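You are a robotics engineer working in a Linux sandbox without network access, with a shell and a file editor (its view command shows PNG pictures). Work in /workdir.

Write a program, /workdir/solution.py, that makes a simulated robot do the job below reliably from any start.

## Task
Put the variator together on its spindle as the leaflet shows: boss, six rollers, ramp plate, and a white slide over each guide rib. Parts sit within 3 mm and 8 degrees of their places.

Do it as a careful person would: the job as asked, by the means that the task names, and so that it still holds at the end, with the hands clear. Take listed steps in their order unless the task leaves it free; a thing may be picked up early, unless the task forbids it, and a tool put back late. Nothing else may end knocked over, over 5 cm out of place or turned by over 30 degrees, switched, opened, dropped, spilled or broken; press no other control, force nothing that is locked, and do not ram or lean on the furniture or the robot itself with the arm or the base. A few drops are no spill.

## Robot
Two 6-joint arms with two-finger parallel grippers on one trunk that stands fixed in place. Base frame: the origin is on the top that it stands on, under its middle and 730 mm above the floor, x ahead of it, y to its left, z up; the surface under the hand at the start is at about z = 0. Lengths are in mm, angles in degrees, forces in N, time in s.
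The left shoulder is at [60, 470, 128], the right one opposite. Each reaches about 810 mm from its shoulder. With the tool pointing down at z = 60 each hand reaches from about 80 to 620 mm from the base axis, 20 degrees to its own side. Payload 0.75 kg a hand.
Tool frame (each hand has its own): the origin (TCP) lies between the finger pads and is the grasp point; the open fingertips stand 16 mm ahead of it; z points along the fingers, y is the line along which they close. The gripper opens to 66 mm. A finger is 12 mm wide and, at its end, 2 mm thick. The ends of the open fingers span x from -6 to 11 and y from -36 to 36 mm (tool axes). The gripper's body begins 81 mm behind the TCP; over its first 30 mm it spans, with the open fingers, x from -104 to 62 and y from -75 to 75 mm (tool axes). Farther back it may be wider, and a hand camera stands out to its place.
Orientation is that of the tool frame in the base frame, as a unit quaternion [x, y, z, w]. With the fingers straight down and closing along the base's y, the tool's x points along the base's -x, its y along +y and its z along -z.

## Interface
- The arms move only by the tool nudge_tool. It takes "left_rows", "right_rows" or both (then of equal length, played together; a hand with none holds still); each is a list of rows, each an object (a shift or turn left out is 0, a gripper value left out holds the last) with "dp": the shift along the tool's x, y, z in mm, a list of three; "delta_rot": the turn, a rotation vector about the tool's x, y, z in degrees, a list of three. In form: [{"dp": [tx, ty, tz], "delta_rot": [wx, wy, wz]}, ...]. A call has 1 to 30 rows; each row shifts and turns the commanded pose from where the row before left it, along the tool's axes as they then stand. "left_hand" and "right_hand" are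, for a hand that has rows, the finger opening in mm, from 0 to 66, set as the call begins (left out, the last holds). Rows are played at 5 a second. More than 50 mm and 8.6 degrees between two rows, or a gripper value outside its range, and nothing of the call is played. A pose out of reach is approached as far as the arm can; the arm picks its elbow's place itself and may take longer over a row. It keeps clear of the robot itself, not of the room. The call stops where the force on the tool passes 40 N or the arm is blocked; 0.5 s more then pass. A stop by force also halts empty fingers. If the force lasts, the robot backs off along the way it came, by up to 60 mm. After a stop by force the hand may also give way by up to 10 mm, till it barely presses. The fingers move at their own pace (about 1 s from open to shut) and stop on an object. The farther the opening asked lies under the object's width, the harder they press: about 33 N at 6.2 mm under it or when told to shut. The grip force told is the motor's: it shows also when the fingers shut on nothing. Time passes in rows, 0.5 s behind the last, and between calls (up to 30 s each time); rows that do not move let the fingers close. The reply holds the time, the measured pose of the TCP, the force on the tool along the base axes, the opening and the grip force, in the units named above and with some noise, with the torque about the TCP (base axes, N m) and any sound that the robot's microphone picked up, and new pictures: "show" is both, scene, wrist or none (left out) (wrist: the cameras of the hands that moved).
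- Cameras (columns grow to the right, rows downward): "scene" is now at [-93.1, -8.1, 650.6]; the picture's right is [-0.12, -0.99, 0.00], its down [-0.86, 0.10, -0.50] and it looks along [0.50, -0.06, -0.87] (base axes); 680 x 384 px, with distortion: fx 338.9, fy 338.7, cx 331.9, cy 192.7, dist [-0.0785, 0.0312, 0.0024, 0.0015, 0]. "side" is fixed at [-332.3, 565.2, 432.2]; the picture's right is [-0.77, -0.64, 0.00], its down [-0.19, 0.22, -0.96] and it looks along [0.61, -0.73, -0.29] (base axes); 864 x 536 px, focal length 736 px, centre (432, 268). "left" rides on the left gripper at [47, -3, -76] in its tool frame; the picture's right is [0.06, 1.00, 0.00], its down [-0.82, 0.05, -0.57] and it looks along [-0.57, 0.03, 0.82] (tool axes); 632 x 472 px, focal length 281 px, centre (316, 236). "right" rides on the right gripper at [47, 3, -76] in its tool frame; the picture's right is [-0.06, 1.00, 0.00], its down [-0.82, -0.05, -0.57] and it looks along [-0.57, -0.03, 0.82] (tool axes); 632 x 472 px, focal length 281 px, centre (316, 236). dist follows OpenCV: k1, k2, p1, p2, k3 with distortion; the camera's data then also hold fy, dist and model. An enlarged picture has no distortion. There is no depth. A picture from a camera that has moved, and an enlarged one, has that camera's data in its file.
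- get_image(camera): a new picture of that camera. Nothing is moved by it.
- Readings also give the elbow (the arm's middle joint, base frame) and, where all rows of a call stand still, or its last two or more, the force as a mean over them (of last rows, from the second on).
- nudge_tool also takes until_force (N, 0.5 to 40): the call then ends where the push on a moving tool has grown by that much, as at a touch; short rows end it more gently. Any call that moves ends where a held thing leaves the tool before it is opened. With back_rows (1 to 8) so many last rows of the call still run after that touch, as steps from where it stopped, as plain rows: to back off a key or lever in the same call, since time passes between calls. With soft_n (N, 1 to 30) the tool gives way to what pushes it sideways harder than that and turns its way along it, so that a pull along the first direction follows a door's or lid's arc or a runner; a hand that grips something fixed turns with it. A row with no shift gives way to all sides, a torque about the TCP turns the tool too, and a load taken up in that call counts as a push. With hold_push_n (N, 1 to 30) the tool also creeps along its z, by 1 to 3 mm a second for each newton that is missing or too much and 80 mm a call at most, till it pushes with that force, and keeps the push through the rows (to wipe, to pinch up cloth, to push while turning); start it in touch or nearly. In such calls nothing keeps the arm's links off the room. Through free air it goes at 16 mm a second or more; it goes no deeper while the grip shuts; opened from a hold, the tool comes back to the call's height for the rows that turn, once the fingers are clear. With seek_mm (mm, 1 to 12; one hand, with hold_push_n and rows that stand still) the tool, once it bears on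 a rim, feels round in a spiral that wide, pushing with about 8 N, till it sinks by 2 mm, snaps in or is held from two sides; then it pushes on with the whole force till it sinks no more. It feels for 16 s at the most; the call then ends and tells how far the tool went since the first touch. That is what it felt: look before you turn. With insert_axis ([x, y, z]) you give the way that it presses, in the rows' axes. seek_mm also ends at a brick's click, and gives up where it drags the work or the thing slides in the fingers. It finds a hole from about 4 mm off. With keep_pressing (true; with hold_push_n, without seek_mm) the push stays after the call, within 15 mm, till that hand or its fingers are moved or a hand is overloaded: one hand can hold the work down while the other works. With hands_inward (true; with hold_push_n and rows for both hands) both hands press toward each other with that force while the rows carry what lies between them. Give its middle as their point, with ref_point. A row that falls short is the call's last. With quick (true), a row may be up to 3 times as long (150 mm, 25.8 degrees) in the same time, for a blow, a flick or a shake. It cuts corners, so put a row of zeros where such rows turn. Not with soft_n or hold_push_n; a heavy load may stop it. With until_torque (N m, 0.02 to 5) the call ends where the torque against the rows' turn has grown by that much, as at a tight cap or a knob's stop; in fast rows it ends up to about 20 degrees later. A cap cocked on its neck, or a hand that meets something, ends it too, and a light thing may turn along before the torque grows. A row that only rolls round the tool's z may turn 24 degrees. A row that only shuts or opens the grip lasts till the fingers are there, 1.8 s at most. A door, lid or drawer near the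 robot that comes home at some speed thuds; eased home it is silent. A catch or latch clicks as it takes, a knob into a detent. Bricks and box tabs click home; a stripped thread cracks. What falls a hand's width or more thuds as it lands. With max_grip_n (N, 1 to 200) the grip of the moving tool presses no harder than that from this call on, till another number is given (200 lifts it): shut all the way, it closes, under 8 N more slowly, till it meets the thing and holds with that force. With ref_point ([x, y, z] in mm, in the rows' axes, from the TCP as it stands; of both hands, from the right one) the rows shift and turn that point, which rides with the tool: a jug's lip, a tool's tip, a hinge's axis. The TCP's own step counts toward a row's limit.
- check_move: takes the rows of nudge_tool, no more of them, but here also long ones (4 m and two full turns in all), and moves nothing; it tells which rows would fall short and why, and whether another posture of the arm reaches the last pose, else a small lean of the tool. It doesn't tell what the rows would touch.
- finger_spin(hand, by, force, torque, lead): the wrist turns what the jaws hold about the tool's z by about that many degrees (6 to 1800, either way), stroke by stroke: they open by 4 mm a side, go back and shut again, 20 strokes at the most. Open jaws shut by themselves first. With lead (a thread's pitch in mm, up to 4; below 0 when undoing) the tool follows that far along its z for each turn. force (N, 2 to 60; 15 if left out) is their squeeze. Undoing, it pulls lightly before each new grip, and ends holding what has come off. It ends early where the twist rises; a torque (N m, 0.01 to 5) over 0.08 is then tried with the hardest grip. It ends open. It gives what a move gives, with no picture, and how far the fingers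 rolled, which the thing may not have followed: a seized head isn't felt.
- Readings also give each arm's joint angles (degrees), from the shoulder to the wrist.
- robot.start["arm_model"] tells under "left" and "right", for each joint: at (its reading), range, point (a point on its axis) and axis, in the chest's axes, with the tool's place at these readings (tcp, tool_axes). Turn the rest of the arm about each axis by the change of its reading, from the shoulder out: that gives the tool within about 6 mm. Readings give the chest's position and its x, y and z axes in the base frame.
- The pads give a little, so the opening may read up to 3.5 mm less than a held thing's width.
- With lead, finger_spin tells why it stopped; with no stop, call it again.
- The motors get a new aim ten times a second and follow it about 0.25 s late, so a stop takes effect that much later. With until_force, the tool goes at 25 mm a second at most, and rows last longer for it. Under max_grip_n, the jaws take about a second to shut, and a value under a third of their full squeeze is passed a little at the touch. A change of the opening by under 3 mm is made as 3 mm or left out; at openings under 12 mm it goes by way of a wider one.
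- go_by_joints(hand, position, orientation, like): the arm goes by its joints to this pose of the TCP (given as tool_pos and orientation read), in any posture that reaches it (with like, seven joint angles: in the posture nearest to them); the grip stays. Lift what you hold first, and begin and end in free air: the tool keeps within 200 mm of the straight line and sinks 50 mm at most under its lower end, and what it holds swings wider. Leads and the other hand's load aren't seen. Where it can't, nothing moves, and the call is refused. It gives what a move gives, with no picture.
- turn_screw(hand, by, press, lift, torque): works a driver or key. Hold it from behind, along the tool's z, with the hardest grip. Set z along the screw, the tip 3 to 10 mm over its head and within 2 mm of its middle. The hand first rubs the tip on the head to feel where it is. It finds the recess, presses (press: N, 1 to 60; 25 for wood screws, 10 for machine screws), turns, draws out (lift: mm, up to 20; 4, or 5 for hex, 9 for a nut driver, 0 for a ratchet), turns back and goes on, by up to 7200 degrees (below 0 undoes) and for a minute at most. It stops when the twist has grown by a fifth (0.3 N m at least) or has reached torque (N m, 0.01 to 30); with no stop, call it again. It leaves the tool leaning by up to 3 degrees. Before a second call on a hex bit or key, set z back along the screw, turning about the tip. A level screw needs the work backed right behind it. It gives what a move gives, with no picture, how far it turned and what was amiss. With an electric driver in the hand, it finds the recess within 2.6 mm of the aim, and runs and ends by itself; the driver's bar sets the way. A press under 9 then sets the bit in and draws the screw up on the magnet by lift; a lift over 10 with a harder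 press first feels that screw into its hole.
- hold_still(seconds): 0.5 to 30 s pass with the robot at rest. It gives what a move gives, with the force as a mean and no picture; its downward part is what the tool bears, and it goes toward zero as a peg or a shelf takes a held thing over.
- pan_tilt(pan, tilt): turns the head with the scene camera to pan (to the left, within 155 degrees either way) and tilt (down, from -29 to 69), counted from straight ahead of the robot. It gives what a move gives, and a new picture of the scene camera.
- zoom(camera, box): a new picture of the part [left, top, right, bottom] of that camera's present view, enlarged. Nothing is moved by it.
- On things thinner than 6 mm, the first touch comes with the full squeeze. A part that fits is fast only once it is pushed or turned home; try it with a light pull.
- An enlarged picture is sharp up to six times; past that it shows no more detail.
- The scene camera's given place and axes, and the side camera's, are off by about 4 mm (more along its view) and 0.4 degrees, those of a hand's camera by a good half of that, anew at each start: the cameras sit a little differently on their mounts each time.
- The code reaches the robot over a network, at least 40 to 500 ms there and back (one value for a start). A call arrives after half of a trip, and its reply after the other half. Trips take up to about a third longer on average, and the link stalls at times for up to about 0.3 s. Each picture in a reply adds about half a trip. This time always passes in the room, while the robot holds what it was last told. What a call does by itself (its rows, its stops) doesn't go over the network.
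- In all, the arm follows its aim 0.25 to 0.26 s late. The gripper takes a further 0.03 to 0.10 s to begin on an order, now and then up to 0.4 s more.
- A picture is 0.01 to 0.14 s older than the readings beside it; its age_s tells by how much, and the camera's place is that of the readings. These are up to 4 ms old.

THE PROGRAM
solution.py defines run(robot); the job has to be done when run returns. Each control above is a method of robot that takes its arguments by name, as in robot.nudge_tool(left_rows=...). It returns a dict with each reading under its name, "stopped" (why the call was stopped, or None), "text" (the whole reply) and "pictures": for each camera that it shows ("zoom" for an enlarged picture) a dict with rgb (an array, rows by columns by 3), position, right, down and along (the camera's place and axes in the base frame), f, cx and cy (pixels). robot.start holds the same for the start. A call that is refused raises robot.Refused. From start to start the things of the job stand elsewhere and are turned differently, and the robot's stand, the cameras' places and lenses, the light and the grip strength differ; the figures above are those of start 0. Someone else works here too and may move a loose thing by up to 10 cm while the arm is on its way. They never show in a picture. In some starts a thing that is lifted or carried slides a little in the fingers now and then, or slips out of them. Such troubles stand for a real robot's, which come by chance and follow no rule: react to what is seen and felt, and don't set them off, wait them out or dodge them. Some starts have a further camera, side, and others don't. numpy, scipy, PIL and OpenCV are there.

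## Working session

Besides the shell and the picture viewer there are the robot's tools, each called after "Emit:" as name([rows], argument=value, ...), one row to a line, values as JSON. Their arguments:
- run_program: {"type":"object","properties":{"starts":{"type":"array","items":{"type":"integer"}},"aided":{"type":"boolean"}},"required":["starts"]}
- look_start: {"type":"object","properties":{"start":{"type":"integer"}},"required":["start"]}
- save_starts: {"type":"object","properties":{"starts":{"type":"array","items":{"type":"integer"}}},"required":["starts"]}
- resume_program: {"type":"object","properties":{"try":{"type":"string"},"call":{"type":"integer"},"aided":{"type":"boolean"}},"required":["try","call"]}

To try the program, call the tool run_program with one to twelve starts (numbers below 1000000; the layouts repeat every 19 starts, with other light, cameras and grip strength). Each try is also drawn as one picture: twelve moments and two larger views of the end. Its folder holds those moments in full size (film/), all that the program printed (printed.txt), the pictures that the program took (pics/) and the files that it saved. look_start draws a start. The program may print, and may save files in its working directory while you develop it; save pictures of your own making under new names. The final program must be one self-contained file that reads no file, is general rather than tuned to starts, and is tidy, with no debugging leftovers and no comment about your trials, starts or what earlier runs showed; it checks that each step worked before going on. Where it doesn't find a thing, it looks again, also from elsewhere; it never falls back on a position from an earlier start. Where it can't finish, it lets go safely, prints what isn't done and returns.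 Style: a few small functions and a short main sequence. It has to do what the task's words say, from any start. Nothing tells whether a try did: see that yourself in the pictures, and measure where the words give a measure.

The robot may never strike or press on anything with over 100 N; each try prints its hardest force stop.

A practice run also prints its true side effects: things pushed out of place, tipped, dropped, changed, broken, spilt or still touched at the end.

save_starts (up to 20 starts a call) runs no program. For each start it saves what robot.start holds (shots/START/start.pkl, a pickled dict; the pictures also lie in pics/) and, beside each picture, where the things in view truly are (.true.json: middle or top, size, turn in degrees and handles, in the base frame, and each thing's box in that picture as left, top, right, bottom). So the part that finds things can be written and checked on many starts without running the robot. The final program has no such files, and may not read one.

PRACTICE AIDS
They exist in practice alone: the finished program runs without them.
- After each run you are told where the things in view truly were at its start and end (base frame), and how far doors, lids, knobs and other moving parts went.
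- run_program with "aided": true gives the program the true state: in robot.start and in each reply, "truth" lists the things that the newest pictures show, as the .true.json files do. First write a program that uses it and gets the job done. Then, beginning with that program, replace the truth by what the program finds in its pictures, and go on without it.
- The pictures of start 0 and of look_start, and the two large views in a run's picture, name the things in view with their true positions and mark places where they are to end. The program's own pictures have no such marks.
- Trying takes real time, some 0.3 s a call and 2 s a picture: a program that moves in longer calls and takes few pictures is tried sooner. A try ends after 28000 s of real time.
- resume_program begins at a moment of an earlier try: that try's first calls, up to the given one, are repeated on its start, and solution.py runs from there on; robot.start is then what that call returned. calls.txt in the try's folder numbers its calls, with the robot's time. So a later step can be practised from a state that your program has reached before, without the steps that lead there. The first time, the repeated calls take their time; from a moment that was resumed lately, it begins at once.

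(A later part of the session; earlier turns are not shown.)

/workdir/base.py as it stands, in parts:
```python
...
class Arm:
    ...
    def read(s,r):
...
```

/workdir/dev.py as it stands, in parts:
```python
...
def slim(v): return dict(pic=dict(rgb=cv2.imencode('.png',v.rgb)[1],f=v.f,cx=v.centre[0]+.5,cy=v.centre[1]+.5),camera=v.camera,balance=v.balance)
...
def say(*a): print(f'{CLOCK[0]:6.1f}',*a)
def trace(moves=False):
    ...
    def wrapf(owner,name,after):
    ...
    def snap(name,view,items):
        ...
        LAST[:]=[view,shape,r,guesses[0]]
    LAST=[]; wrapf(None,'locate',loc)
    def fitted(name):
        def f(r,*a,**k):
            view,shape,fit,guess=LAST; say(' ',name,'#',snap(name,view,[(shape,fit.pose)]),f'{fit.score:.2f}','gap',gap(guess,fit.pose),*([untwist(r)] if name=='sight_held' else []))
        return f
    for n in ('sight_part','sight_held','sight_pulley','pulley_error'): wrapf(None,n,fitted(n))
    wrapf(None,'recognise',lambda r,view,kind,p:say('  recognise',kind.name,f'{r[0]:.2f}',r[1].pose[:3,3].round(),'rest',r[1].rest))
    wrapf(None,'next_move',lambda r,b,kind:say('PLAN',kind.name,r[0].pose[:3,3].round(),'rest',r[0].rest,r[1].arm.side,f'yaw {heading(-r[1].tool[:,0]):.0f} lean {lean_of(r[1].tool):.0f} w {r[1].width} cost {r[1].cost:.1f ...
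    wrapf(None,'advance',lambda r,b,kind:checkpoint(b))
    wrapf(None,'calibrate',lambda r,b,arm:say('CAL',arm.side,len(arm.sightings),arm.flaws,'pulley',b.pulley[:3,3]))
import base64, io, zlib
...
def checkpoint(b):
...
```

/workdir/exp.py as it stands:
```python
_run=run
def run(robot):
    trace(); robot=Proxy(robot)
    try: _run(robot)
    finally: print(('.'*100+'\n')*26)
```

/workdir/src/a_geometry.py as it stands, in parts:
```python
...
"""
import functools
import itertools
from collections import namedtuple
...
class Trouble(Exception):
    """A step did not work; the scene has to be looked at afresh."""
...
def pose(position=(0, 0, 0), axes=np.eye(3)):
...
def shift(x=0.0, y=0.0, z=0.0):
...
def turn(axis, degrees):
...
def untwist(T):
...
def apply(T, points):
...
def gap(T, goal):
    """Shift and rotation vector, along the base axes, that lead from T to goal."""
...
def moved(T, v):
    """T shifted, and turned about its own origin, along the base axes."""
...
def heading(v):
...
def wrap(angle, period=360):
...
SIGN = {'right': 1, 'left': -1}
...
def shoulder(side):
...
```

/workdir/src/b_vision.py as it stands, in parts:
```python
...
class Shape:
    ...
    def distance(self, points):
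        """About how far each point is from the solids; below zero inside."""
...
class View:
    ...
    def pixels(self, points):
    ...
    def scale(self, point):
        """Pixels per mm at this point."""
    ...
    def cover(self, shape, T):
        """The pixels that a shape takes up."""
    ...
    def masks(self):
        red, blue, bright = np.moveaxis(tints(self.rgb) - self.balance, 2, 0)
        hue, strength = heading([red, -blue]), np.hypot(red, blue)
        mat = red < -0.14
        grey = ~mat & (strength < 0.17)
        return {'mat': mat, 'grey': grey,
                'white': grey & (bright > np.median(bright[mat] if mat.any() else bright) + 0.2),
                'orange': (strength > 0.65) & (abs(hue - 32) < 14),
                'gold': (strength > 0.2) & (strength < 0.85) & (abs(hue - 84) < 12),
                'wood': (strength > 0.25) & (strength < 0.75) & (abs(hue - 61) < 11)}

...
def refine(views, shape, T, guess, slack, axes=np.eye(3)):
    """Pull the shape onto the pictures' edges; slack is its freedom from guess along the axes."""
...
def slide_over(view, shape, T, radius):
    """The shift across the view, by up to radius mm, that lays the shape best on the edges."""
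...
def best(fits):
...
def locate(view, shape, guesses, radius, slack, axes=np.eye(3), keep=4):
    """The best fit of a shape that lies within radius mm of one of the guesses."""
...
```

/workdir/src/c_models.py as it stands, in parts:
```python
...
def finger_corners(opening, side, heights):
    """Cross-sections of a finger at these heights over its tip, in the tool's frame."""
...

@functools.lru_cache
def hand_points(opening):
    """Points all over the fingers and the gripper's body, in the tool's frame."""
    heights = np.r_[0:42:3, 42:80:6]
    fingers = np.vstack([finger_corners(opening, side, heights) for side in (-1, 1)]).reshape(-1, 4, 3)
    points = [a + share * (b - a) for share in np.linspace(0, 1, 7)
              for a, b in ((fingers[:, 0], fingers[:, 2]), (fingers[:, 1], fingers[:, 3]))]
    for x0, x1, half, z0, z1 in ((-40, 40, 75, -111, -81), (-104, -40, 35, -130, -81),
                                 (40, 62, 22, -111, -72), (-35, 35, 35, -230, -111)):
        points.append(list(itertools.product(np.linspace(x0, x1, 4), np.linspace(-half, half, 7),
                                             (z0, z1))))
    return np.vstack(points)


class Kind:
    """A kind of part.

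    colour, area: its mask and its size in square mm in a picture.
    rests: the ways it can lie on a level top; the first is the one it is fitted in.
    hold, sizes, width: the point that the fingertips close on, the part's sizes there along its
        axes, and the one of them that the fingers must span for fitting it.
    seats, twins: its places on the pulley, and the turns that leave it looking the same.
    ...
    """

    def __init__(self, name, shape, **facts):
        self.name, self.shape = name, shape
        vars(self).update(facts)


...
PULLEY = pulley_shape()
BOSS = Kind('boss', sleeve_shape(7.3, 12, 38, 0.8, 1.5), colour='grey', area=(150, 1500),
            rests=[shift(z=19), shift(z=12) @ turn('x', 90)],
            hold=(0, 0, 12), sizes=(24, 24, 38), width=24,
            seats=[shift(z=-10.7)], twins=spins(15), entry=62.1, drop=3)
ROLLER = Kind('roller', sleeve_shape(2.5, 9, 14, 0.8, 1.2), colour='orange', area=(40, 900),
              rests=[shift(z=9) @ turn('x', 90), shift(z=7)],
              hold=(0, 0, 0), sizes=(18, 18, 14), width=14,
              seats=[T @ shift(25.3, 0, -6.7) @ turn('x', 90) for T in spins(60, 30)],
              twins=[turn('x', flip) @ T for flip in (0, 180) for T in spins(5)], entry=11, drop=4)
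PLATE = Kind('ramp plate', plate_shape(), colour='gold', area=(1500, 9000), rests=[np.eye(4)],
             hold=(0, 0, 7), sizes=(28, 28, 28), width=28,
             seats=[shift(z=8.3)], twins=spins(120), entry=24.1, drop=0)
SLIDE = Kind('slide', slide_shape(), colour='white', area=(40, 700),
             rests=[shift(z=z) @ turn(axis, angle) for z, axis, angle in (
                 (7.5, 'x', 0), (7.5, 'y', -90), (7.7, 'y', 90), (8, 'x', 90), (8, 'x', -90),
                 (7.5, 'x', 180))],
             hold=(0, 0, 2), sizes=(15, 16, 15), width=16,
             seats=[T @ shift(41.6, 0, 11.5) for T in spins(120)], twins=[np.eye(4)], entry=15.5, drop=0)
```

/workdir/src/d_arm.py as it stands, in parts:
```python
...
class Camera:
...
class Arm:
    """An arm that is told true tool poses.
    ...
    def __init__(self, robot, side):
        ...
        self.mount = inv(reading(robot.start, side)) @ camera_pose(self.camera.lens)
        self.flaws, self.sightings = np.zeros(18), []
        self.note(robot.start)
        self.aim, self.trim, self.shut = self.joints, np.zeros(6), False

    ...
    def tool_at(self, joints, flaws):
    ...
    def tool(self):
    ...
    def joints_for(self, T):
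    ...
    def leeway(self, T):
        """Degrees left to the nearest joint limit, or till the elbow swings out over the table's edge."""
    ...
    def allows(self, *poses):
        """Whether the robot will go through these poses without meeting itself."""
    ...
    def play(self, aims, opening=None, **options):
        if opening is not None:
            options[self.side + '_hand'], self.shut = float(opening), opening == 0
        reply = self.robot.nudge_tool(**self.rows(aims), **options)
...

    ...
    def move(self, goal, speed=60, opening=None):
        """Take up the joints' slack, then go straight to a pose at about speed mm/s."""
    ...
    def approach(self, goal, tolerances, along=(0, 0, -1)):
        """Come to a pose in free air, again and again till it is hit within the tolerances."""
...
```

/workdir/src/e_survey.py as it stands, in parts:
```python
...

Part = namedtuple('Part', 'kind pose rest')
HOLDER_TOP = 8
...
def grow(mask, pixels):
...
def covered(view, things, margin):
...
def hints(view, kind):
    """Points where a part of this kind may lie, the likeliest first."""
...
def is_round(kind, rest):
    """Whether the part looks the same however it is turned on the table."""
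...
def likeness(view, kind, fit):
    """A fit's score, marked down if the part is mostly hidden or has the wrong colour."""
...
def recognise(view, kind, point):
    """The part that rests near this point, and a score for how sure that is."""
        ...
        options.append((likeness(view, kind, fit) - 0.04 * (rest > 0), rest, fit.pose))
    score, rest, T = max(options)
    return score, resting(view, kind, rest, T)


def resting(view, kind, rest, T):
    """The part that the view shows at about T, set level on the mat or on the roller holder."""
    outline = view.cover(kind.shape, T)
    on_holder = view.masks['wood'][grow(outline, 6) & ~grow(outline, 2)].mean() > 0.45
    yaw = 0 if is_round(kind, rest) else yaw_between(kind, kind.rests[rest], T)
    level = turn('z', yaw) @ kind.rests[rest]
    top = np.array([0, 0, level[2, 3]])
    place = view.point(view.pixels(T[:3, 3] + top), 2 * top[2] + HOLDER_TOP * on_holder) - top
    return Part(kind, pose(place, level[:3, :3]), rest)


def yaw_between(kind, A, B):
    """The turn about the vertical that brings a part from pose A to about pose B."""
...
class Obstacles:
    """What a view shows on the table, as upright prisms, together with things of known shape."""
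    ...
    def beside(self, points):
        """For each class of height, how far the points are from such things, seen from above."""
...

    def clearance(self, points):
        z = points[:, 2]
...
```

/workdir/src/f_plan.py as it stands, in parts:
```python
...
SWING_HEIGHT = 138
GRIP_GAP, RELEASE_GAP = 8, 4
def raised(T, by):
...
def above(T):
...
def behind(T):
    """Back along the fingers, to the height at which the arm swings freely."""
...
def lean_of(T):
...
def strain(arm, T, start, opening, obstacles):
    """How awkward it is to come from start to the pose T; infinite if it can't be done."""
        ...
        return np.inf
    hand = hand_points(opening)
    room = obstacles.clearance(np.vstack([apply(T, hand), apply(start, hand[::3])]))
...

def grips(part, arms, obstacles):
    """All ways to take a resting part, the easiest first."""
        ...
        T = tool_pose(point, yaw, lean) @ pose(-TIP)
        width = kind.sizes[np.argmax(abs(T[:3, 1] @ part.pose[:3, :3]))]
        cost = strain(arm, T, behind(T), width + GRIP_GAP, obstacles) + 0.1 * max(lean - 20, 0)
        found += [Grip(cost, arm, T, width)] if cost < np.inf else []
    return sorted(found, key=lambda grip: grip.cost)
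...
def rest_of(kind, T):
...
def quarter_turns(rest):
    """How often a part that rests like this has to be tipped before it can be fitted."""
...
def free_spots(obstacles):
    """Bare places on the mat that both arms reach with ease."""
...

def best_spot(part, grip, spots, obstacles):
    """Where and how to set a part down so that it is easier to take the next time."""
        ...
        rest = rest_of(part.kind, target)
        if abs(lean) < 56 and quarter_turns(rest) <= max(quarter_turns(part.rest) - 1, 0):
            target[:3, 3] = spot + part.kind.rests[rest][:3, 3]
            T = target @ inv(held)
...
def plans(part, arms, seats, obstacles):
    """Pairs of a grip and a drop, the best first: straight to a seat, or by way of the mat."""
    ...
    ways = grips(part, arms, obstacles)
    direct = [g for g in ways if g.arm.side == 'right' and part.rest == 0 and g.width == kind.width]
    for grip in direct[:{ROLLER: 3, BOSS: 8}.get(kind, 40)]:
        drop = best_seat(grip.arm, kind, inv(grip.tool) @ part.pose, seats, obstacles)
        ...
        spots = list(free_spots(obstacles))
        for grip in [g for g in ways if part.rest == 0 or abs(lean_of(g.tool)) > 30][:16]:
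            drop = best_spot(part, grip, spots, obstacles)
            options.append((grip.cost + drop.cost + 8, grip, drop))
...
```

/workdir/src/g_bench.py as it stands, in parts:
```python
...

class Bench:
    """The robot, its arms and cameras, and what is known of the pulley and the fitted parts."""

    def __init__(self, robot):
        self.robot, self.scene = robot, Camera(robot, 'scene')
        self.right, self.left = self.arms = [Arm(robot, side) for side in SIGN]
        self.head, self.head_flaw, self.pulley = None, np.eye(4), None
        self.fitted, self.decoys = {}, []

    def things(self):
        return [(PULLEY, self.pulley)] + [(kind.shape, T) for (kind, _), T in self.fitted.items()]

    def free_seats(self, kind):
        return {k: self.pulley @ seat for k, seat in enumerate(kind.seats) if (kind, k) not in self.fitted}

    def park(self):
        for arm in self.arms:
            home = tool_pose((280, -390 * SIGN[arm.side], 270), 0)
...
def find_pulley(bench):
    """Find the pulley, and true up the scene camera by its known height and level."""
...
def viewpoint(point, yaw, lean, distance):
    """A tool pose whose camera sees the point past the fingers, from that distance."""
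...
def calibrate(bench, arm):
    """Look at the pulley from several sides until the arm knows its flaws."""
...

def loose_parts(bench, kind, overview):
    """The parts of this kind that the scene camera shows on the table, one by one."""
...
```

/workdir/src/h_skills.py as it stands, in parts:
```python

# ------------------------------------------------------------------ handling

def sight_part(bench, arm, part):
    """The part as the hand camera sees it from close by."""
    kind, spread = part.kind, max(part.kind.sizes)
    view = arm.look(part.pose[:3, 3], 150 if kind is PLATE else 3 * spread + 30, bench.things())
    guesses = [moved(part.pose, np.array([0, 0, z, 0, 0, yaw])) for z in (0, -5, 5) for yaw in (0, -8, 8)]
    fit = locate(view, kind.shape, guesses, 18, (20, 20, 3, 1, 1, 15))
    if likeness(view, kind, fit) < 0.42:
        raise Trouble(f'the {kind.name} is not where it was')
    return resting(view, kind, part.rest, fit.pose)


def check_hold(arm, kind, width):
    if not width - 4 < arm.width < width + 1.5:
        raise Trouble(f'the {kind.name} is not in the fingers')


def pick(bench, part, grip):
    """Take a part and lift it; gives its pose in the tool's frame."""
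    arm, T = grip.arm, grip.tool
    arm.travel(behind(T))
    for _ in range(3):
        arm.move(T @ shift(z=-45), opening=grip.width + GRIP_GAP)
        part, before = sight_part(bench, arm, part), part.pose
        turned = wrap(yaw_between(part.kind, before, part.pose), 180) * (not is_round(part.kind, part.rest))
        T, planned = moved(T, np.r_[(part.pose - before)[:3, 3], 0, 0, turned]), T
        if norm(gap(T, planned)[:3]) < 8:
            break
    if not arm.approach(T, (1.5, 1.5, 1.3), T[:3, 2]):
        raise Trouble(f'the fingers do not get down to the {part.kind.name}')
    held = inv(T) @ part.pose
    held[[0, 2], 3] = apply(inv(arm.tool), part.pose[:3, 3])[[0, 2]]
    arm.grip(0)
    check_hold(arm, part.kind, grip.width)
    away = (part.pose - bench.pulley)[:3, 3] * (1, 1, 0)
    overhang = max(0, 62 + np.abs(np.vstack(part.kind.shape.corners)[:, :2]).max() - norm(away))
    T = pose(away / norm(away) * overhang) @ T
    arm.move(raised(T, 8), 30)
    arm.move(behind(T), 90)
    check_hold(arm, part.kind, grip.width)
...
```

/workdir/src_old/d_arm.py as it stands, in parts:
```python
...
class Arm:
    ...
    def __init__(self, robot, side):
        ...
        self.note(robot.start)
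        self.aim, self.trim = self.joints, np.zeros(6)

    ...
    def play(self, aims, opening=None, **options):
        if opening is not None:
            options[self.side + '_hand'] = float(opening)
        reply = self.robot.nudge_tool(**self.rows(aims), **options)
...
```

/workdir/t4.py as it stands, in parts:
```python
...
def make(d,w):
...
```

```bash
cd /workdir; awk '$1>=173 && $1<296' runs/030_start1/printed.txt | grep -v '^\.\.' | cut -c1-170; echo; awk '$1>=180 && $1<225' runs/030_start0/printed.txt | cut -c1-170;  awk '$1>=280 && $1<320' runs/030_start0/printed.txt | cut -c1-170; echo; awk '$1>=383 && $1<425' runs/030_start3/printed.txt | cut -c1-170; ls runs/030_start5 | grep -E "state|jpg" | tr '\n' ' '; awk '$1>=200 && $1<250' runs/030_start5/printed.txt | cut -c1-170
```

```text
 173.5   recognise roller 0.63 [ 263. -221.   17.] rest 0
 173.5 PLAN roller [ 263. -221.   17.] rest 0 right yaw 105 lean -10 w 14 cost 3.2 -> seat 2 [ 315. -119.   43.] lean 15 cost 8.0
 178.3   sight_part # 20 0.62 gap [ 0.13  0.27  0.35  0.14 -0.52  2.41]
 179.6   sight_part # 21 0.62 gap [ 0.07 -1.54  8.8   0.08 -0.33 -0.19]
 184.2    approach True [ 0.43  0.33 -0.6 ]
 193.3   sight_held # 22 0.46 gap [-0.11 -0.24  1.24  0.05  0.    0.12] [   2.44    0.47   15.44   10.82  122.11 -122.1 ]
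 193.3   pulley_error # 23 0.57 gap [-0.6   0.08  0.16  0.02  0.01 -0.05]
 198.7    approach True [ 0.01 -0.4   1.63]
 199.9    sink False [-0.72  0.6   8.13] [-3.1 -4.1 18.1]
 201.4   sight_held # 24 0.34 gap [-0.   -0.04  0.09  0.02  0.    0.07] [   2.42    0.51   15.35   10.89  122.14 -122.14]
 201.4   pulley_error # 25 0.60 gap [-0.21  0.13  0.08  0.02 -0.    0.  ]
 206.6    approach True [ 0.01  0.14 -0.86]
 207.8    sink False [0.04 0.21 8.87] [-1.7 -4.  19.6]
 209.4   sight_held # 26 0.39 gap [ 0.04 -0.06  0.04 -0.01 -0.   -0.02] [   2.45    0.57   15.3    10.87  122.13 -122.13]
 209.4   pulley_error # 27 0.58 gap [-0.39  0.14  0.11  0.02 -0.   -0.01]
 214.2    approach True [ 0.71  0.29 -0.14]
 215.4    sink False [0.2  0.36 9.03] [-2.2 -4.9 20.2]
 217.0   sight_held # 28 0.34 gap [ 0.03  0.02  0.11  0.02 -0.    0.06] [   2.45    0.55   15.19   10.94  122.15 -122.16]
 217.0   pulley_error # 29 0.59 gap [-0.19 -0.07  0.09  0.02 -0.   -0.05]
 227.7    approach True [-0.5   0.51  0.07]
 228.9    sink False [-0.24  0.3   8.86] [-3.9 -6.4 20.3]
 242.6    approach True [-0.25 -0.72  0.81]
 243.8    sink True [-0.59  0.06 -1.94] [0.2 1.  1.8]
 249.1   !! advance the roller does not go in
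 251.4   recognise roller 0.70 [153.  36.   9.] rest 0
 251.4 PLAN roller [153.  36.   9.] rest 0 right yaw -62 lean 0 w 14 cost 1.1 -> seat 2 [ 315. -119.   43.] lean 15 cost 8.0
 257.1   sight_part # 30 0.67 gap [ 0.24  1.13  1.91 -0.21  0.34  3.09]
 267.0    approach True [0.62 0.55 0.29]
 278.8   sight_held # 31 0.45 gap [ 0.19  0.09  0.65 -0.01 -0.   -0.06] [  2.76   0.09  15.02 -90.    -0.05   0.05]
 278.8   pulley_error # 32 0.58 gap [-0.18  0.09  0.1   0.03  0.    0.01]
 284.2    approach True [-0.81 -0.23  0.78]
 287.4    sink True [-0.18  0.04  1.54] [-1.9 -3.4 15.6]
 295.3   recognise roller 0.70 [ 440. -180.    9.] rest 0
 295.3 PLAN roller [ 440. -180.    9.] rest 0 right yaw 43 lean 0 w 14 cost 1.2 -> seat 1 [328. -97.  43.] lean 15 cost 8.1

 185.1   recognise roller 0.64 [ 197. -130.    9.] rest 0
 185.1 PLAN roller [ 197. -130.    9.] rest 0 right yaw 79 lean 0 w 14 cost 2.2 -> seat 1 [329. -47.  43.] lean 15 cost 7.9
 190.7   sight_part # 20 0.63 gap [-0.64 -0.43  1.17 -0.06 -0.3  -2.75]
 195.7    approach True [0.8  0.53 0.91]
 204.6   sight_held # 21 0.54 gap [-0.32  0.08  0.3  -0.01  0.02 -0.1 ] [   2.13    0.08   14.87   -0.11  127.24 -127.22]
 204.6   pulley_error # 22 0.65 gap [-0.04  0.18  0.08 -0.    0.01 -0.04]
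 210.6    approach True [ 0.12 -0.29  1.3 ]
 211.8    sink False [-0.1   0.76  6.1 ] [-1.5 -3.6 14.7]
 213.6   sight_held # 23 0.59 gap [ 0.04  0.35 -0.27  0.03 -0.05  0.21] [   1.92   -0.13   15.2    -0.13 -127.23  127.21]
 213.6   pulley_error # 24 0.67 gap [-0.25  0.04  0.05 -0.01  0.   -0.02]
 224.9    approach True [-0.16 -0.53  0.58]
 285.4   sight_part # 28 0.69 gap [ 0.3   0.11 -0.04  0.4  -0.33 -0.17]
 290.3    approach True [ 0.08 -0.64  0.21]
 301.1   sight_held # 29 0.59 gap [-0.37 -0.01  0.89  0.   -0.01  0.06] [   3.19   -0.34   14.87   -0.06 -127.23  127.28]
 301.1   pulley_error # 30 0.68 gap [ 0.1  -0.05  0.07 -0.01  0.   -0.02]
 306.7    approach True [0.72 0.27 0.51]
 308.0    sink False [-0.11  0.83  7.13] [-3.3 -4.6 12.8]
 309.6   sight_held # 31 0.58 gap [ 0.   -0.01  0.03  0.   -0.   -0.  ] [   3.17   -0.35   14.85   -0.06 -127.22  127.28]
 309.6   pulley_error # 32 0.68 gap [-0.06  0.17 -0.07 -0.   -0.   -0.03]
 314.9    approach True [ 0.25 -0.02  0.42]
 316.2    sink True [-0.07 -0.    1.23] [0.4 1.7 6.5]

 383.7   recognise roller 0.59 [ 420. -116.    9.] rest 0
 383.7 PLAN roller [ 420. -116.    9.] rest 0 right yaw 169 lean 0 w 14 cost 1.1 -> seat 2 [311. -76.  43.] lean 15 cost 8.0
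 389.7   sight_part # 31 0.59 gap [ 0.34  0.96 -0.35  0.43 -0.08 -1.05]
 394.7    approach True [-0.8  -0.14  0.21]
 403.3   sight_held # 32 0.65 gap [-0.57 -0.03 -0.04 -0.   -0.    0.01] [   3.56   -0.03   15.98   -0.01 -127.27  127.28]
 403.3   pulley_error # 33 0.64 gap [-0.28  0.21  0.11 -0.    0.01 -0.05]
 415.0    approach True [ 0.08  0.54 -0.15]
 416.3    sink True [-0.1   0.22  0.26] [1.  0.3 1.4]
 421.5   !! advance the right arm was stopped (stopped in row 6 (right hand): the held thing left the tool; the commanded pose is now the measured one)
 424.3   recognise roller 0.67 [424. -35.   9.] rest 0
 424.3 PLAN roller [424. -35.   9.] rest 0 left yaw 78 lean -20 w 14 cost 3.9 -> seat None [170.  35.   9.] lean -20 cost 2.9
001_sight_pulley.jpg 002_sight_pulley.jpg 003_sight_pulley.jpg 004_sight_pulley.jpg 005_sight_pulley.jpg 006_sight_part.jpg 007_sight_held.jpg 008_pulley_error.jpg 009_pulley_error.jpg 010_pulley_error.jpg 011_sight_part.jpg 012_sight_held.jpg 013_pulley_error.jpg 014_sight_part.jpg 015_sight_held.jpg 016_pulley_error.jpg 017_sight_part.jpg 018_sight_part.jpg 019_sight_part.jpg 020_sight_part.jpg 021_sight_part.jpg 022_sight_part.jpg 023_sight_part.jpg 024_sight_part.jpg 025_pulley_error.jpg 026_pulley_error.jpg state_105.pkl state_50.pkl state_79.pkl  201.8   recognise roller 0.60 [ 252. -293.   17.] rest 0
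 201.8 PLAN roller [ 252. -293.   17.] rest 0 right yaw 97 lean -20 w 14 cost 4.2 -> seat 0 [293. -50.  43.] lean 15 cost 8.0
 209.4   sight_part # 17 0.62 gap [ 0.81 -0.28  0.47  0.02 -0.28 -0.26]
 211.7   sight_part # 18 0.60 gap [-0.14  0.33  8.29  0.   -0.08 -0.05]
 246.0    approach False [ 0.05  0.38 -3.54]
 249.2   !! advance the fingers do not get down to the roller
```

```bash
cd /workdir; python3 mont.py v/m.png 3 0.7 runs/030_start5/017*.jpg runs/030_start5/018*.jpg runs/030_start1/020*.jpg runs/030_start1/022*.jpg runs/030_start1/film/09*.png runs/030_start1/film/10*.png
```

```text
(no output)
```

View /workdir/v/m.png

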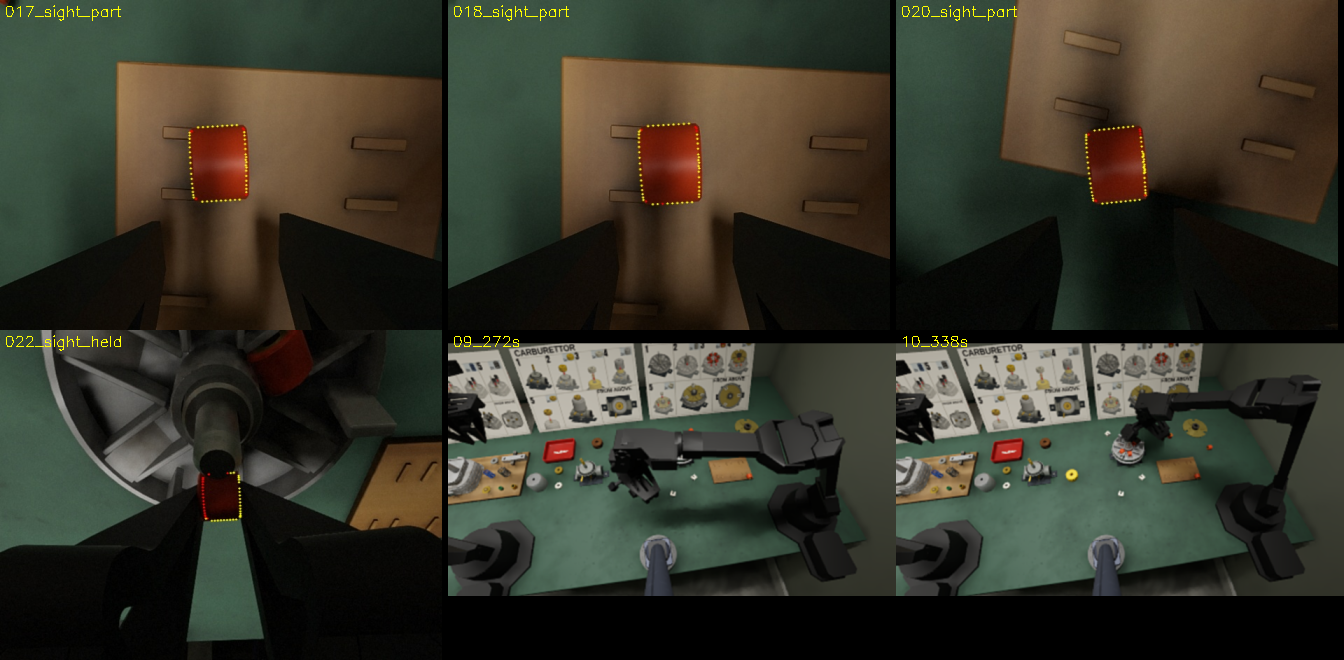

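```bash
cd /workdir; cat > held.py <<'E'
import sys,re,glob,numpy as np
for d in sys.argv[1:]:
    kind=''; out=[]
    for l in open(d+'/printed.txt'):
        if 'PLAN' in l: kind=l.split()[2]
        m=re.search(r'sight_held # (\d+) (\S+) gap \[(.*?)\]',l)
        if m:
            g=np.array(m[3].split(),float)
            if np.abs(g[:3]).max()>1.5 or np.abs(g[3:]).max()>1.5 or float(m[2])<.4: out.append(f'{kind}#{m[1]} {m[2]} {g.round(1)}')
    print(d,*out,sep='\n   ')
E
python3 held.py runs/029* runs/030*; python3 - <<'E'
import re,glob,numpy as np,collections
D=collections.defaultdict(list); S=collections.defaultdict(list)
for d in glob.glob('/workdir/runs/0[23][09]_*/printed.txt'):
    if '020_' in d: continue
    for l in open(d):
        if 'PLAN' in l: kind=l.split()[2]
        m=re.search(r'sight_part # (\d+) (\S+) gap \[(.*?)\]',l)
        if m: D[kind].append(float(m[3].split()[2]))
        m=re.search(r'inspect (\w+) .*?(\d\.\d\d) \[(.*?)\]',l)
        if m: S[m[1]].append([float(m[2])]+[float(x) for x in m[3].split()])
np.set_printoptions(precision=2,suppress=True,linewidth=200)
for k,v in D.items(): print(k,np.percentile(v,[0,10,50,90,100]))
for k,v in S.items():
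    v=np.array(v); v=v[v[:,0]>.44]; print(k,len(v),'\n',v.min(0),'\n',np.median(v,0),'\n',v.max(0))
E
```

```text
runs/029_start2
   slide#47 0.56 [-0.3  0.2 -2.3 -0.3 -0.5  0.1]
runs/029_start4
   boss#14 0.51 [-0.3  0.5  2.2 -0.2  0.1 -0. ]
runs/029_start6
runs/030_start0
   slide#55 0.64 [ 0.8  0.4  1.9 -0.2  0.3  0.2]
runs/030_start1
   roller#24 0.34 [-0.  -0.   0.1  0.   0.   0.1]
   roller#26 0.39 [ 0.  -0.1  0.  -0.  -0.  -0. ]
   roller#28 0.34 [ 0.   0.   0.1  0.  -0.   0.1]
runs/030_start3
   boss#8 0.61 [ 0.   0.1  1.6  0.5 -0.4 -0. ]
   roller#47 0.58 [-0.  -0.2  1.5  0.   0.  -0. ]
runs/030_start4
runs/030_start5
   boss#7 0.55 [-0.2 -1.   0.9 -2.6  0.8 -0. ]
runs/030_start6
   boss#8 0.60 [-0.  -0.   1.7  0.2 -0.2 -0. ]
   slide#48 0.70 [-0.9  0.6  2.1 -0.6 -0.9 -0.2]
boss [-4.83 -2.9   2.28  3.49  3.62]
roller [-0.36  0.42  1.41  6.74  8.8 ]
ramp [-0.59 -0.55 -0.29  0.14  0.25]
slide [-3.62 -3.12 -1.86  0.42  1.28]
boss 9 
 [ 0.55 -0.54 -0.58 -0.31 -0.93 -1.48  0.  ] 
 [ 0.61 -0.2  -0.18  0.46  0.61  0.7   0.  ] 
 [0.65 0.33 0.38 1.   1.69 2.19 0.  ]
roller 41 
 [ 0.46 -0.73 -0.68 -0.68 -2.99 -2.41 -0.01] 
 [ 0.57 -0.04  0.05  0.06 -0.31 -0.15  0.  ] 
 [0.69 1.25 1.5  0.88 3.68 1.43 0.02]
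ramp 4 
 [ 0.63 -0.56 -0.43 -0.37 -0.2   0.18 -0.41] 
 [ 0.69 -0.25 -0.21 -0.19  0.53  0.2   0.12] 
 [ 0.71 -0.    0.39  0.1   1.27  0.41  0.24]
slide 12 
 [ 0.64 -0.8  -0.04 -0.67 -1.13 -2.   -0.5 ] 
 [ 0.66 -0.37  0.26  0.04  0.   -0.39 -0.02] 
 [0.74 0.42 0.4  0.54 2.04 0.91 0.94]
```

```bash
cd /workdir; python3 - <<'E'
def sub(p,*pairs):
    s=open(p).read()
    for a,b in zip(pairs[::2],pairs[1::2]):
        assert a in s,(p,a)
        s=s.replace(a,b)
    open(p,'w').write(s)
def between(p,a,b,new):
    s=open(p).read(); i=s.index(a); j=s.index(b,i) if b else len(s)
    open(p,'w').write(s[:i]+new+s[j:])

sub('src/a_geometry.py','import functools\n','import contextlib\nimport functools\n')
sub('src/b_vision.py',"(strength > 0.65) & (abs(hue - 32) < 14)","(strength > 0.65) & (abs(hue - 29) < 17)")
between('src/c_models.py','@functools.lru_cache','class Kind','''@functools.lru_cache
def finger_points(opening):
    """Points all over the fingers, in the tool's frame."""
    heights = np.r_[0:42:3, 42:80:6]
    a, b, c, d = np.vstack([finger_corners(opening, side, heights)
                            for side in (-1, 1)]).reshape(-1, 4, 3).swapaxes(0, 1)
    return np.linspace(np.r_[a, b], np.r_[c, d], 7).reshape(-1, 3)


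GRIPPER_POINTS = np.vstack([
    list(itertools.product(np.linspace(x0, x1, 4), np.linspace(-half, half, 7), (z0, z1)))
    for x0, x1, half, z0, z1 in ((-40, 40, 75, -111, -81), (-104, -40, 35, -130, -81),
                                 (40, 62, 22, -111, -72), (-35, 35, 35, -230, -111))])


''')
sub('src/c_models.py',"        vars(self).update(facts)\n","        self.radius = np.abs(np.vstack(shape.corners)[:, :2]).max()\n        vars(self).update(facts)\n")
open('src/c_models.py','a').write("ORDER = (BOSS, ROLLER, PLATE, SLIDE)\n")

sub('src/d_arm.py',"self.aim, self.trim, self.shut = self.joints, np.zeros(6), False","self.aim, self.trim = self.joints, np.zeros(6)",
 "options[self.side + '_hand'], self.shut = float(opening), opening == 0","options[self.side + '_hand'] = float(opening)",
 "self.flaws, self.sightings = np.zeros(18), []","self.flaws, self.sightings, self.mishaps = np.zeros(18), [], []")

between('src/e_survey.py',"    score, rest, T = max(options)","def yaw_between",'''    score, rest, T = max(options)
    outline = view.cover(kind.shape, T)
    on_holder = view.masks['wood'][grow(outline, 6) & ~grow(outline, 2)].mean() > 0.45
    return score, resting(view, kind, rest, T, on_holder)


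def resting(view, kind, rest, T, on_holder):
    """The part that the view shows at about T, set level on the mat or on the roller holder."""
    yaw = 0 if is_round(kind, rest) else yaw_between(kind, kind.rests[rest], T)
    level = turn('z', yaw) @ kind.rests[rest]
    top = np.array([0, 0, level[2, 3]])
    place = view.point(view.pixels(T[:3, 3] + top), 2 * top[2] + HOLDER_TOP * on_holder) - top
    return Part(kind, pose(place, level[:3, :3]), rest)


''')
sub('src/e_survey.py',"Part = namedtuple('Part', 'kind pose rest')","Part = namedtuple('Part', 'kind pose rest astray', defaults=[False])")
between('src/e_survey.py',"    def clearance(self, points)",None,'''    def room(self, T, opening):
        """The least gap between the hand at T and anything else; the first known thing is the pulley."""
        points = apply(T, np.r_[GRIPPER_POINTS, finger_points(opening)])
        z = points[:, 2]
        body = points[:len(GRIPPER_POINTS)] - self.known[0][1][:3, 3]
        gaps = [z.min(), np.maximum(norm(body[:, :2], axis=1) - 64, body[:, 2] - 38).min()]
        gaps += [np.maximum(side + 0.2 * z, z - h).min() for side, h in zip(self.beside(points), self.HEIGHTS)]
        for shape, place in self.known:
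            near = points[norm(points - place[:3, 3], axis=1) < 80]
            gaps += [shape.distance(apply(inv(place), near)).min()] if len(near) else []
        return min(gaps)
''')
between('src/f_plan.py',"    hand = hand_points(opening)","def grips",'''    room = min(obstacles.room(T, opening), obstacles.room(start, opening))
    failed = sum(norm(gap(T, U) / [30, 30, 30, 8, 8, 8]) < 1 for U in arm.mishaps)
    return 30 / leeway + 0.08 * abs(lean_of(T)) + 10 * np.exp(-room / 2) + 8 * failed if room > -3 else np.inf


''')
sub('src/f_plan.py',"""        width = kind.sizes[np.argmax(abs(T[:3, 1] @ part.pose[:3, :3]))]
        cost = strain(arm, T, behind(T), width + GRIP_GAP, obstacles) + 0.1 * max(lean - 20, 0)
""","""        closing = abs(T[:3, 1] @ part.pose[:3, :3])
        width = kind.sizes[np.argmax(closing)]
        skew = np.arccos(min(1, max(closing[2], closing[:2].max() if kind is SLIDE else norm(closing[:2]))))
        cost = strain(arm, T, behind(T), width + GRIP_GAP, obstacles) + 0.1 * max(lean - 20, 0) + 30 * skew
""","""    direct = [g for g in ways if g.arm.side == 'right' and part.rest == 0 and g.width == kind.width]
""","""    ready = part.rest == 0 and not part.astray
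    direct = [g for g in ways if ready and g.arm.side == 'right' and g.width == kind.width]
""","if part.rest == 0 or abs(lean_of(g.tool)) > 30]","if part.rest == 0 or part.astray or abs(lean_of(g.tool)) > 30]",
"""        if abs(lean) < 56 and quarter_turns(rest) <= max(quarter_turns(part.rest) - 1, 0):
""","""        if abs(lean) < 56 and quarter_turns(rest) <= max(quarter_turns(part.rest) - tipped, 0):
""","def best_spot(part, grip, spots, obstacles):","def best_spot(part, grip, spots, obstacles, tipped):",
"drop = best_spot(part, grip, spots, obstacles)","drop = best_spot(part, grip, spots, obstacles, not part.astray)")

between('src/g_bench.py',"class Bench","    def things",'''class Bench:
    """The robot, its arms and cameras, and what is known of the pulley and the parts."""

    def __init__(self, robot):
        self.robot, self.scene = robot, Camera(robot, 'scene')
        self.right, self.left = self.arms = [Arm(robot, side) for side in SIGN]
        self.head, self.head_flaw, self.pulley, self.obstacles = None, np.eye(4), None, None
        self.fitted, self.decoys, self.strays = {}, [], []
        self.load, self.unchecked = None, None

    def due(self):
        """The first kind of part that still has a free seat."""
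        return next((kind for kind in ORDER if self.free_seats(kind)), None)

''')
between('src/g_bench.py',"def loose_parts",None,'''def parts_in(bench, kind, overview, look):
    """The parts of this kind that an overview shows on the table, each looked at closely."""
    for point in hints(overview, kind):
        key = np.r_[point, overview.camera[:3, 3] / 10]
        if not any(k is kind and norm(key - known) < 4 for k, known in bench.decoys):
            score, part = recognise(look(point, 170 if kind is PLATE else 80), kind, point)
            if score > 0.48 and norm((part.pose - bench.pulley)[:2, 3]) > 58:
                yield part
            else:
                bench.decoys.append((kind, key))


def loose_parts(bench, kind, overview):
    """The parts of this kind, sought from the head, then from over the pulley, then to the sides."""
    yield from parts_in(bench, kind, overview, bench.look)
    arm = bench.right
    look = functools.partial(arm.look, blockers=bench.things())
    for offset, yaw, lean in (((70, -30, 0), 150, -25), ((40, 50, 0), 40, 30)):
        point = bench.pulley[:3, 3] + offset
        if arm.leeway(T := viewpoint(point, yaw, lean, 230)) > 3:
            arm.travel(T)
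            arm.grip(66)
            yield from list(parts_in(bench, kind, look(point, 400), look))
    for pan in (30, -45):
        yield from parts_in(bench, kind, bench.overview(pan), bench.look)


# ------------------------------------------------------------------ checking

def pulley_error(bench, view):
    """The small shift by which the view shows the pulley off its known place."""
    fit = locate(view, PULLEY, [bench.pulley], 2, (0.3, 0.3, 0.1, 0.05, 0.05, 0.1))
    return fit.pose @ inv(bench.pulley) if fit.score > 0.4 else np.eye(4)


def close_views(bench):
    """The pulley as the right hand's camera sees it from two sides."""
    arm, middle, views = bench.right, bench.pulley[:3, 3], []
    bench.park([bench.left])
    for yaw in (100, -100):
        arm.travel(viewpoint(middle, heading(middle - shoulder(arm.side)) + yaw, 0, 190))
        arm.grip(66)
        views.append(view := arm.look(middle, 150, bench.things()))
        view.camera = inv(pulley_error(bench, view)) @ view.camera
    return views


def shown_in(views, kind, fit):
    return np.mean([likeness(view, kind, fit) for view in views])


def is_seated(views, kind, seat):
    fit = refine(views, kind.shape, seat, seat, (3, 3, 3, 5, 5, 5))
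    off = untwist(inv(seat) @ fit.pose)
    return shown_in(views, kind, fit) > 0.38 and norm(off[:3]) < 2.5 and norm(off[3:]) < 6


def stray_hints(bench, views, kind):
    """Points over the pulley at which both views show the kind's colour, fitted parts aside."""
    grid = apply(bench.pulley, np.mgrid[-54:55:2, -54:55:2, -8:30:2].reshape(3, -1).T)
    votes = np.ones(len(grid))
    for view in views:
        fitted = covered(view, [thing for thing in bench.things() if thing[0] is kind.shape], 3)
        blur = 0.5 * kind.radius * view.scale(bench.pulley[:3, 3])
        u, v = view.pixels(grid).astype(int).clip(0, view.size - 1).T
        votes *= cv2.GaussianBlur(np.float32(view.masks[kind.colour] & ~fitted), (0, 0), blur)[v, u]
    for _ in range(4):
        if votes.max() > 0.1:
            yield (point := grid[votes.argmax()])
            votes[norm((grid - point)[:, :2], axis=1) < 1.6 * kind.radius] = 0


def find_stray(views, kind, point):
    """The best fit of a part that lies anyhow near this point."""
    step, first = 6 if kind is PLATE else 20, views[0]
    tilts = [np.eye(4)] + [turn(axis, angle) for axis in 'xy' for angle in (-step, step)]
    guesses = [pose(point, (spin @ tilt @ rest)[:3, :3])
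               for spin in spins(step) for tilt in tilts for rest in kind.rests]
    rough = sorted((slide_over(first, kind.shape, T, 8) for T in guesses), key=lambda fit: -fit.score)
    starts = [pose(first.point(first.pixels(T[:3, 3]), T[2, 3] + rise), T[:3, :3])
              for _, T in rough[:8] for rise in (-8, -4, 0, 4, 8)]
    return best(refine(views, kind.shape, T, T, (10, 10, 10, 20, 20, 20)) for T in starts)


def inspect(bench, latest):
    """See which seats are truly filled, from the latest kind of part down, and what lies astray."""
    views, bench.strays = close_views(bench), []
    for kind in ORDER[ORDER.index(latest)::-1]:
        bench.fitted = {key: T for key, T in bench.fitted.items() if key[0] is not kind}
        for view in views:
            view.blockers[1:] = bench.things()
        bench.fitted.update({(kind, k): seat for k, seat in bench.free_seats(kind).items()
                             if is_seated(views, kind, seat)})
        if bench.free_seats(kind) and kind is not BOSS:
            fits = [find_stray(views, kind, point) for point in stray_hints(bench, views, kind)]
            bench.strays += [Part(kind, fit.pose, rest_of(kind, fit.pose), True)
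                             for fit in fits if shown_in(views, kind, fit) > 0.45]
        if kind is PLATE and (bench.strays or not bench.free_seats(PLATE)):
            break
    bench.unchecked = None
''')
sub('src/g_bench.py',"""    def park(self):
        for arm in self.arms:""","""    def park(self, arms=None):
        for arm in arms or self.arms:""")

open('src/h_skills.py','w').write('''

# ------------------------------------------------------------------ handling

Load = namedtuple('Load', 'part grip held')


def sight_part(bench, arm, part):
    """The part as the hand camera sees it from close by."""
    kind, spread = part.kind, max(part.kind.sizes)
    view = arm.look(part.pose[:3, 3], 150 if kind is PLATE else 3 * spread + 30, bench.things())
    guesses = [moved(part.pose, np.array([0, 0, z, 0, 0, yaw])) for z in (0, -5, 5) for yaw in (0, -8, 8)]
    fit = locate(view, kind.shape, guesses, 18, (20, 20, 3, 1, 1, 15))
    if likeness(view, kind, fit) < 0.42:
        raise Trouble(f'the {kind.name} is not where it was')
    underside = 0.3 * part.pose[2, 3] + 0.7 * fit.pose[2, 3] - kind.rests[part.rest][2, 3]
    return resting(view, kind, part.rest, fit.pose, underside > HOLDER_TOP / 2)


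def line_up(bench, part, grip):
    """Hover over a part till the hand camera finds it under the fingers; gives it and the grip's pose."""
    arm, T = grip.arm, grip.tool
    arm.travel(behind(T))
    for _ in range(3):
        arm.move(T @ shift(z=-45), opening=grip.width + GRIP_GAP)
        if part.astray:
            return part, T
        part, before = sight_part(bench, arm, part), part.pose
        turned = wrap(yaw_between(part.kind, before, part.pose), 180) * (not is_round(part.kind, part.rest))
        T = moved(T, np.r_[(part.pose - before)[:3, 3], 0, 0, turned])
        if norm((part.pose - before)[:3, 3]) < 7:
            return part, T
    raise Trouble(f'the {part.kind.name} does not lie still')


def holds(arm, width):
    return width - 4 < arm.width < width + 1.5


def check_hold(load):
    if not holds(load.grip.arm, load.grip.width):
        raise Trouble(f'the {load.part.kind.name} is no longer in the fingers as it was taken')


def pick(bench, part, grip):
    """Take a part, draw it clear of the pulley's flange, and lift it."""
    arm = grip.arm
    part, T = line_up(bench, part, grip)
    if not arm.approach(T, (1.5, 1.5, 1.3 + 2 * part.astray), T[:3, 2]):
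        raise Trouble(f'the fingers do not get down to the {part.kind.name}')
    held = inv(T) @ part.pose
    held[[0, 2], 3] = apply(inv(arm.tool), part.pose[:3, 3])[[0, 2]]
    arm.grip(0)
    if not holds(arm, grip.width + 2 * part.astray):
        arm.grip(grip.width + GRIP_GAP)
        raise Trouble(f'the fingers have not closed on the {part.kind.name}')
    bench.load = Load(part, grip._replace(width=arm.width + 1) if part.astray else grip, held)
    bench.unchecked = part.kind
    away = (part.pose - bench.pulley)[:3, 3] * (1, 1, 0)
    overhang = 0 if part.astray else max(0, 62 + part.kind.radius - norm(away))
    T = pose(away / norm(away) * overhang) @ T
    arm.move(raised(T, 8), 30)
    arm.move(above(T) if part.astray else behind(T), 90)
    check_hold(bench.load)


def sight_held(arm, view, kind, held):
    """The held part's pose in the tool's frame, as the hand camera sees it."""
    fit = locate(view, kind.shape, [arm.tool @ held], 5, (0.7, 0.4, 1.5, 0.3, 2, 1), arm.tool[:3, :3])
    if fit.score < 0.3:
        raise Trouble(f'the {kind.name} is not seen in the fingers')
    return inv(arm.tool) @ fit.pose


def back_off(arm):
    """Up and out of whatever the fingers are in."""
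    if arm.tool[2, 3] < SWING_HEIGHT - 15:
        arm.move(above(arm.tool) if arm.leeway(above(arm.tool)) > 1 else behind(arm.tool), 90)


def let_go(bench):
    (part, grip, _), bench.load = bench.load, None
    with contextlib.suppress(Trouble):
        grip.arm.grip(grip.width + RELEASE_GAP + 10 * (part.kind is PLATE))
        grip.arm.move(grip.arm.tool @ shift(z=-20), 30)
    with contextlib.suppress(Trouble):
        back_off(grip.arm)


def sink(arm, T):
    """Go down to T, bearing lightly on what is in the way; tells whether the tool gets there."""
    for height in np.arange(arm.tool[2, 3] - T[2, 3] - 14, 7, -14):
        if arm.step(raised(T, height))[2] > 5:
            return False
    for beyond in (0, 2, 4):
        height = arm.step(raised(T, -beyond))[2] - beyond
        if not 1.5 < height < 5.5:
            break
    return height < 3.5


def set_down(bench, target):
    """Put the held part on the mat."""
    arm, T = bench.load.grip.arm, target @ inv(bench.load.held)
    arm.travel(behind(T))
    arm.approach(raised(T, 10), (3, 3, 3))
    sink(arm, T)
    let_go(bench)


def insert(bench, drop):
    """Bring the held part over its seat, line it up by sight, and lower it in."""
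    arm, kind, held = bench.right, bench.load.part.kind, bench.load.held
    over = raised(drop.target, kind.entry + 12)
    arm.travel(max(above(over @ inv(held)), raised(over @ inv(held), 15), key=lambda T: T[2, 3]))
    for aside in (0, 0, 1, -1):
        check_hold(bench.load)
        arm.move(over @ inv(held))
        view = arm.look((arm.tool @ held)[:3, 3], 130, bench.things())
        held = sight_held(arm, view, kind, held)
        view.blockers[1] = kind.shape, arm.tool @ held
        T = pulley_error(bench, view) @ drop.target @ inv(held) @ shift(y=aside)
        arm.approach(raised(T, kind.entry + 3), (1, 0.6, 2.5))
        if sink(arm, raised(T, kind.drop)):
            check_hold(bench.load)
            bench.fitted[kind, drop.seat] = drop.target
            return let_go(bench)
    raise Trouble(f'the {kind.name} does not go in')
''')
open('src/i_main.py','w').write('''

# ------------------------------------------------------------------- the job

Move = namedtuple('Move', 'cost part grip drop obstacles')


def best_move(bench, part, overview):
    """The easiest way to bring this part on that the robot can make."""
    obstacles = Obstacles(overview, bench.things(), [(part.kind.shape, part.pose)])
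    arms = [bench.right] if part.astray else bench.arms
    for cost, grip, drop in plans(part, arms, bench.free_seats(part.kind), obstacles)[:8]:
        bench.park()
        if grip.arm.allows(behind(grip.tool), grip.tool):
            return Move(cost, part, grip, drop, obstacles)
    return Move(np.inf, part, None, None, obstacles)


def next_move(bench):
    """What to take next: a part that lies astray on the pulley, else one of the kind that is due."""
    overview, kind, moves = bench.overview(), bench.due(), []
    strays, bench.strays = bench.strays, []
    for part in strays or loose_parts(bench, kind, overview):
        moves.append(best_move(bench, part, overview))
        least = min(move.cost for move in moves)
        if least < 25 or least < np.inf and len(moves) >= len(bench.free_seats(kind)):
            break
    if all(move.cost == np.inf for move in moves):
        bench.decoys, bench.unchecked = [], strays[0].kind if strays else kind
        raise Trouble(f'no {kind.name} is seen that can be taken')
    return min(moves, key=lambda move: move.cost)


def advance(bench):
    """Take one part to its seat, or to a place on the mat from where it can be."""
    _, part, grip, drop, bench.obstacles = next_move(bench)
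    bench.park()
    bench.unchecked = part.kind if part.astray else None
    if len(grip.arm.sightings) < 3:
        return calibrate(bench, grip.arm)
    pick(bench, part, grip)
    if drop.seat is None:
        set_down(bench, drop.target)
    else:
        insert(bench, drop)
    if bench.free_seats(part.kind) and not part.astray:
        bench.unchecked = None


def free_hands(bench):
    """Raise both hands, and put whatever is still held on the mat."""
    for arm in bench.arms:
        back_off(arm)
    if bench.load and bench.load.grip.arm.width > 5:
        part, grip, _ = bench.load
        spot = best_spot(part, grip, list(free_spots(bench.obstacles)), bench.obstacles, False)
        set_down(bench, part.pose if spot.target is None else spot.target)
    bench.load = None


def step(bench):
    """Do whatever comes next; tells whether the variator is seen to be complete."""
    free_hands(bench)
    if bench.pulley is None:
        find_pulley(bench)
    if len(bench.right.sightings) < 3:
        calibrate(bench, bench.right)
    if bench.unchecked:
        inspect(bench, bench.unchecked)
    if not bench.due():
        return True
    advance(bench)
    return False


def run(robot):
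    bench, setbacks = Bench(robot), 0
    for _ in range(80):
        try:
            if setbacks > 15 or step(bench):
                break
        except Trouble as trouble:
            print('Setback:', trouble)
            setbacks += 1
            for arm in bench.arms:
                arm.mishaps.append(arm.tool)
    with contextlib.suppress(Trouble):
        free_hands(bench)
        bench.park()
    for kind in ORDER:
        if missing := sum((kind, k) not in bench.fitted for k in range(len(kind.seats))):
            print(f'Not fitted: {missing} x {kind.name}')
''')
between('dev.py',"    wrapf(None,'next_move'","    wrapf(None,'calibrate'",'''    wrapf(None,'next_move',lambda m,b:say('PLAN',m.part.kind.name,m.part.pose[:3,3].round(),'rest',m.part.rest,'ASTRAY'*m.part.astray,m.grip.arm.side,f'yaw {heading(-m.grip.tool[:,0]):.0f} lean {lean_of(m.grip.tool):.0f} w {m.grip.width} cost {m.grip.cost:.1f} -> seat {m.drop.seat}',m.drop.target[:3,3].round(),f'lean {lean_of(m.drop.target@inv(m.part.pose)@m.grip.tool):.0f} cost {m.drop.cost:.1f}'))
    wrapf(None,'advance',lambda r,b:checkpoint(b))
    FIT=[]; wrapf(None,'refine',lambda r,*a,**k:FIT.__setitem__(slice(None),[r]))
    wrapf(None,'is_seated',lambda r,views,kind,seat:say('  seated',kind.name,r,f'{FIT[0].score:.2f} {shown_in(views,kind,FIT[0]):.2f}',untwist(inv(seat)@FIT[0].pose).round(1)))
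    wrapf(None,'find_stray',lambda r,views,kind,p:say('  stray',kind.name,p.round(),f'{r.score:.2f} {shown_in(views,kind,r):.2f}',r.pose[:3,3].round(1),r.pose[:3,2],'#',[snap('stray',v,[(kind.shape,r.pose)]) for v in views]))
    wrapf(None,'close_views',lambda r,b:pickle.dump(([slim(v) for v in r],[v.blockers[0][1] for v in r],b.pulley,[(k.name,n) for k,n in b.fitted]),open(f'close_{b.robot.n}.pkl','wb')))
    tr=Arm.travel
    def travel(s,goal):
        z=[s.tool_at(q,s.flaws)[2,3] for q in np.linspace(s.joints,s.joints_for(goal),15)]
        if min(z)<122: say('  SAG',np.round([z[0],min(z),z[-1]]))
        return tr(s,goal)
    Arm.travel=travel
''')
sub('dev.py',"    wrapf(None,'calibrate'","    wrapf(None,'calibrate'")
E
./build.sh exp.py
cat > summ.sh <<'E'
#!/bin/bash
for d in "$@"; do echo "== $d"; grep -E "Setback|Not fitted|Traceback|Error|ASTRAY|SAG|rest [1-5] +(right|left)|sink False|approach False|stray .*#" $d/printed.txt | cut -c1-170 | head -${N:-24}; done
E
chmod +x summ.sh
```

```text
(no output)
```

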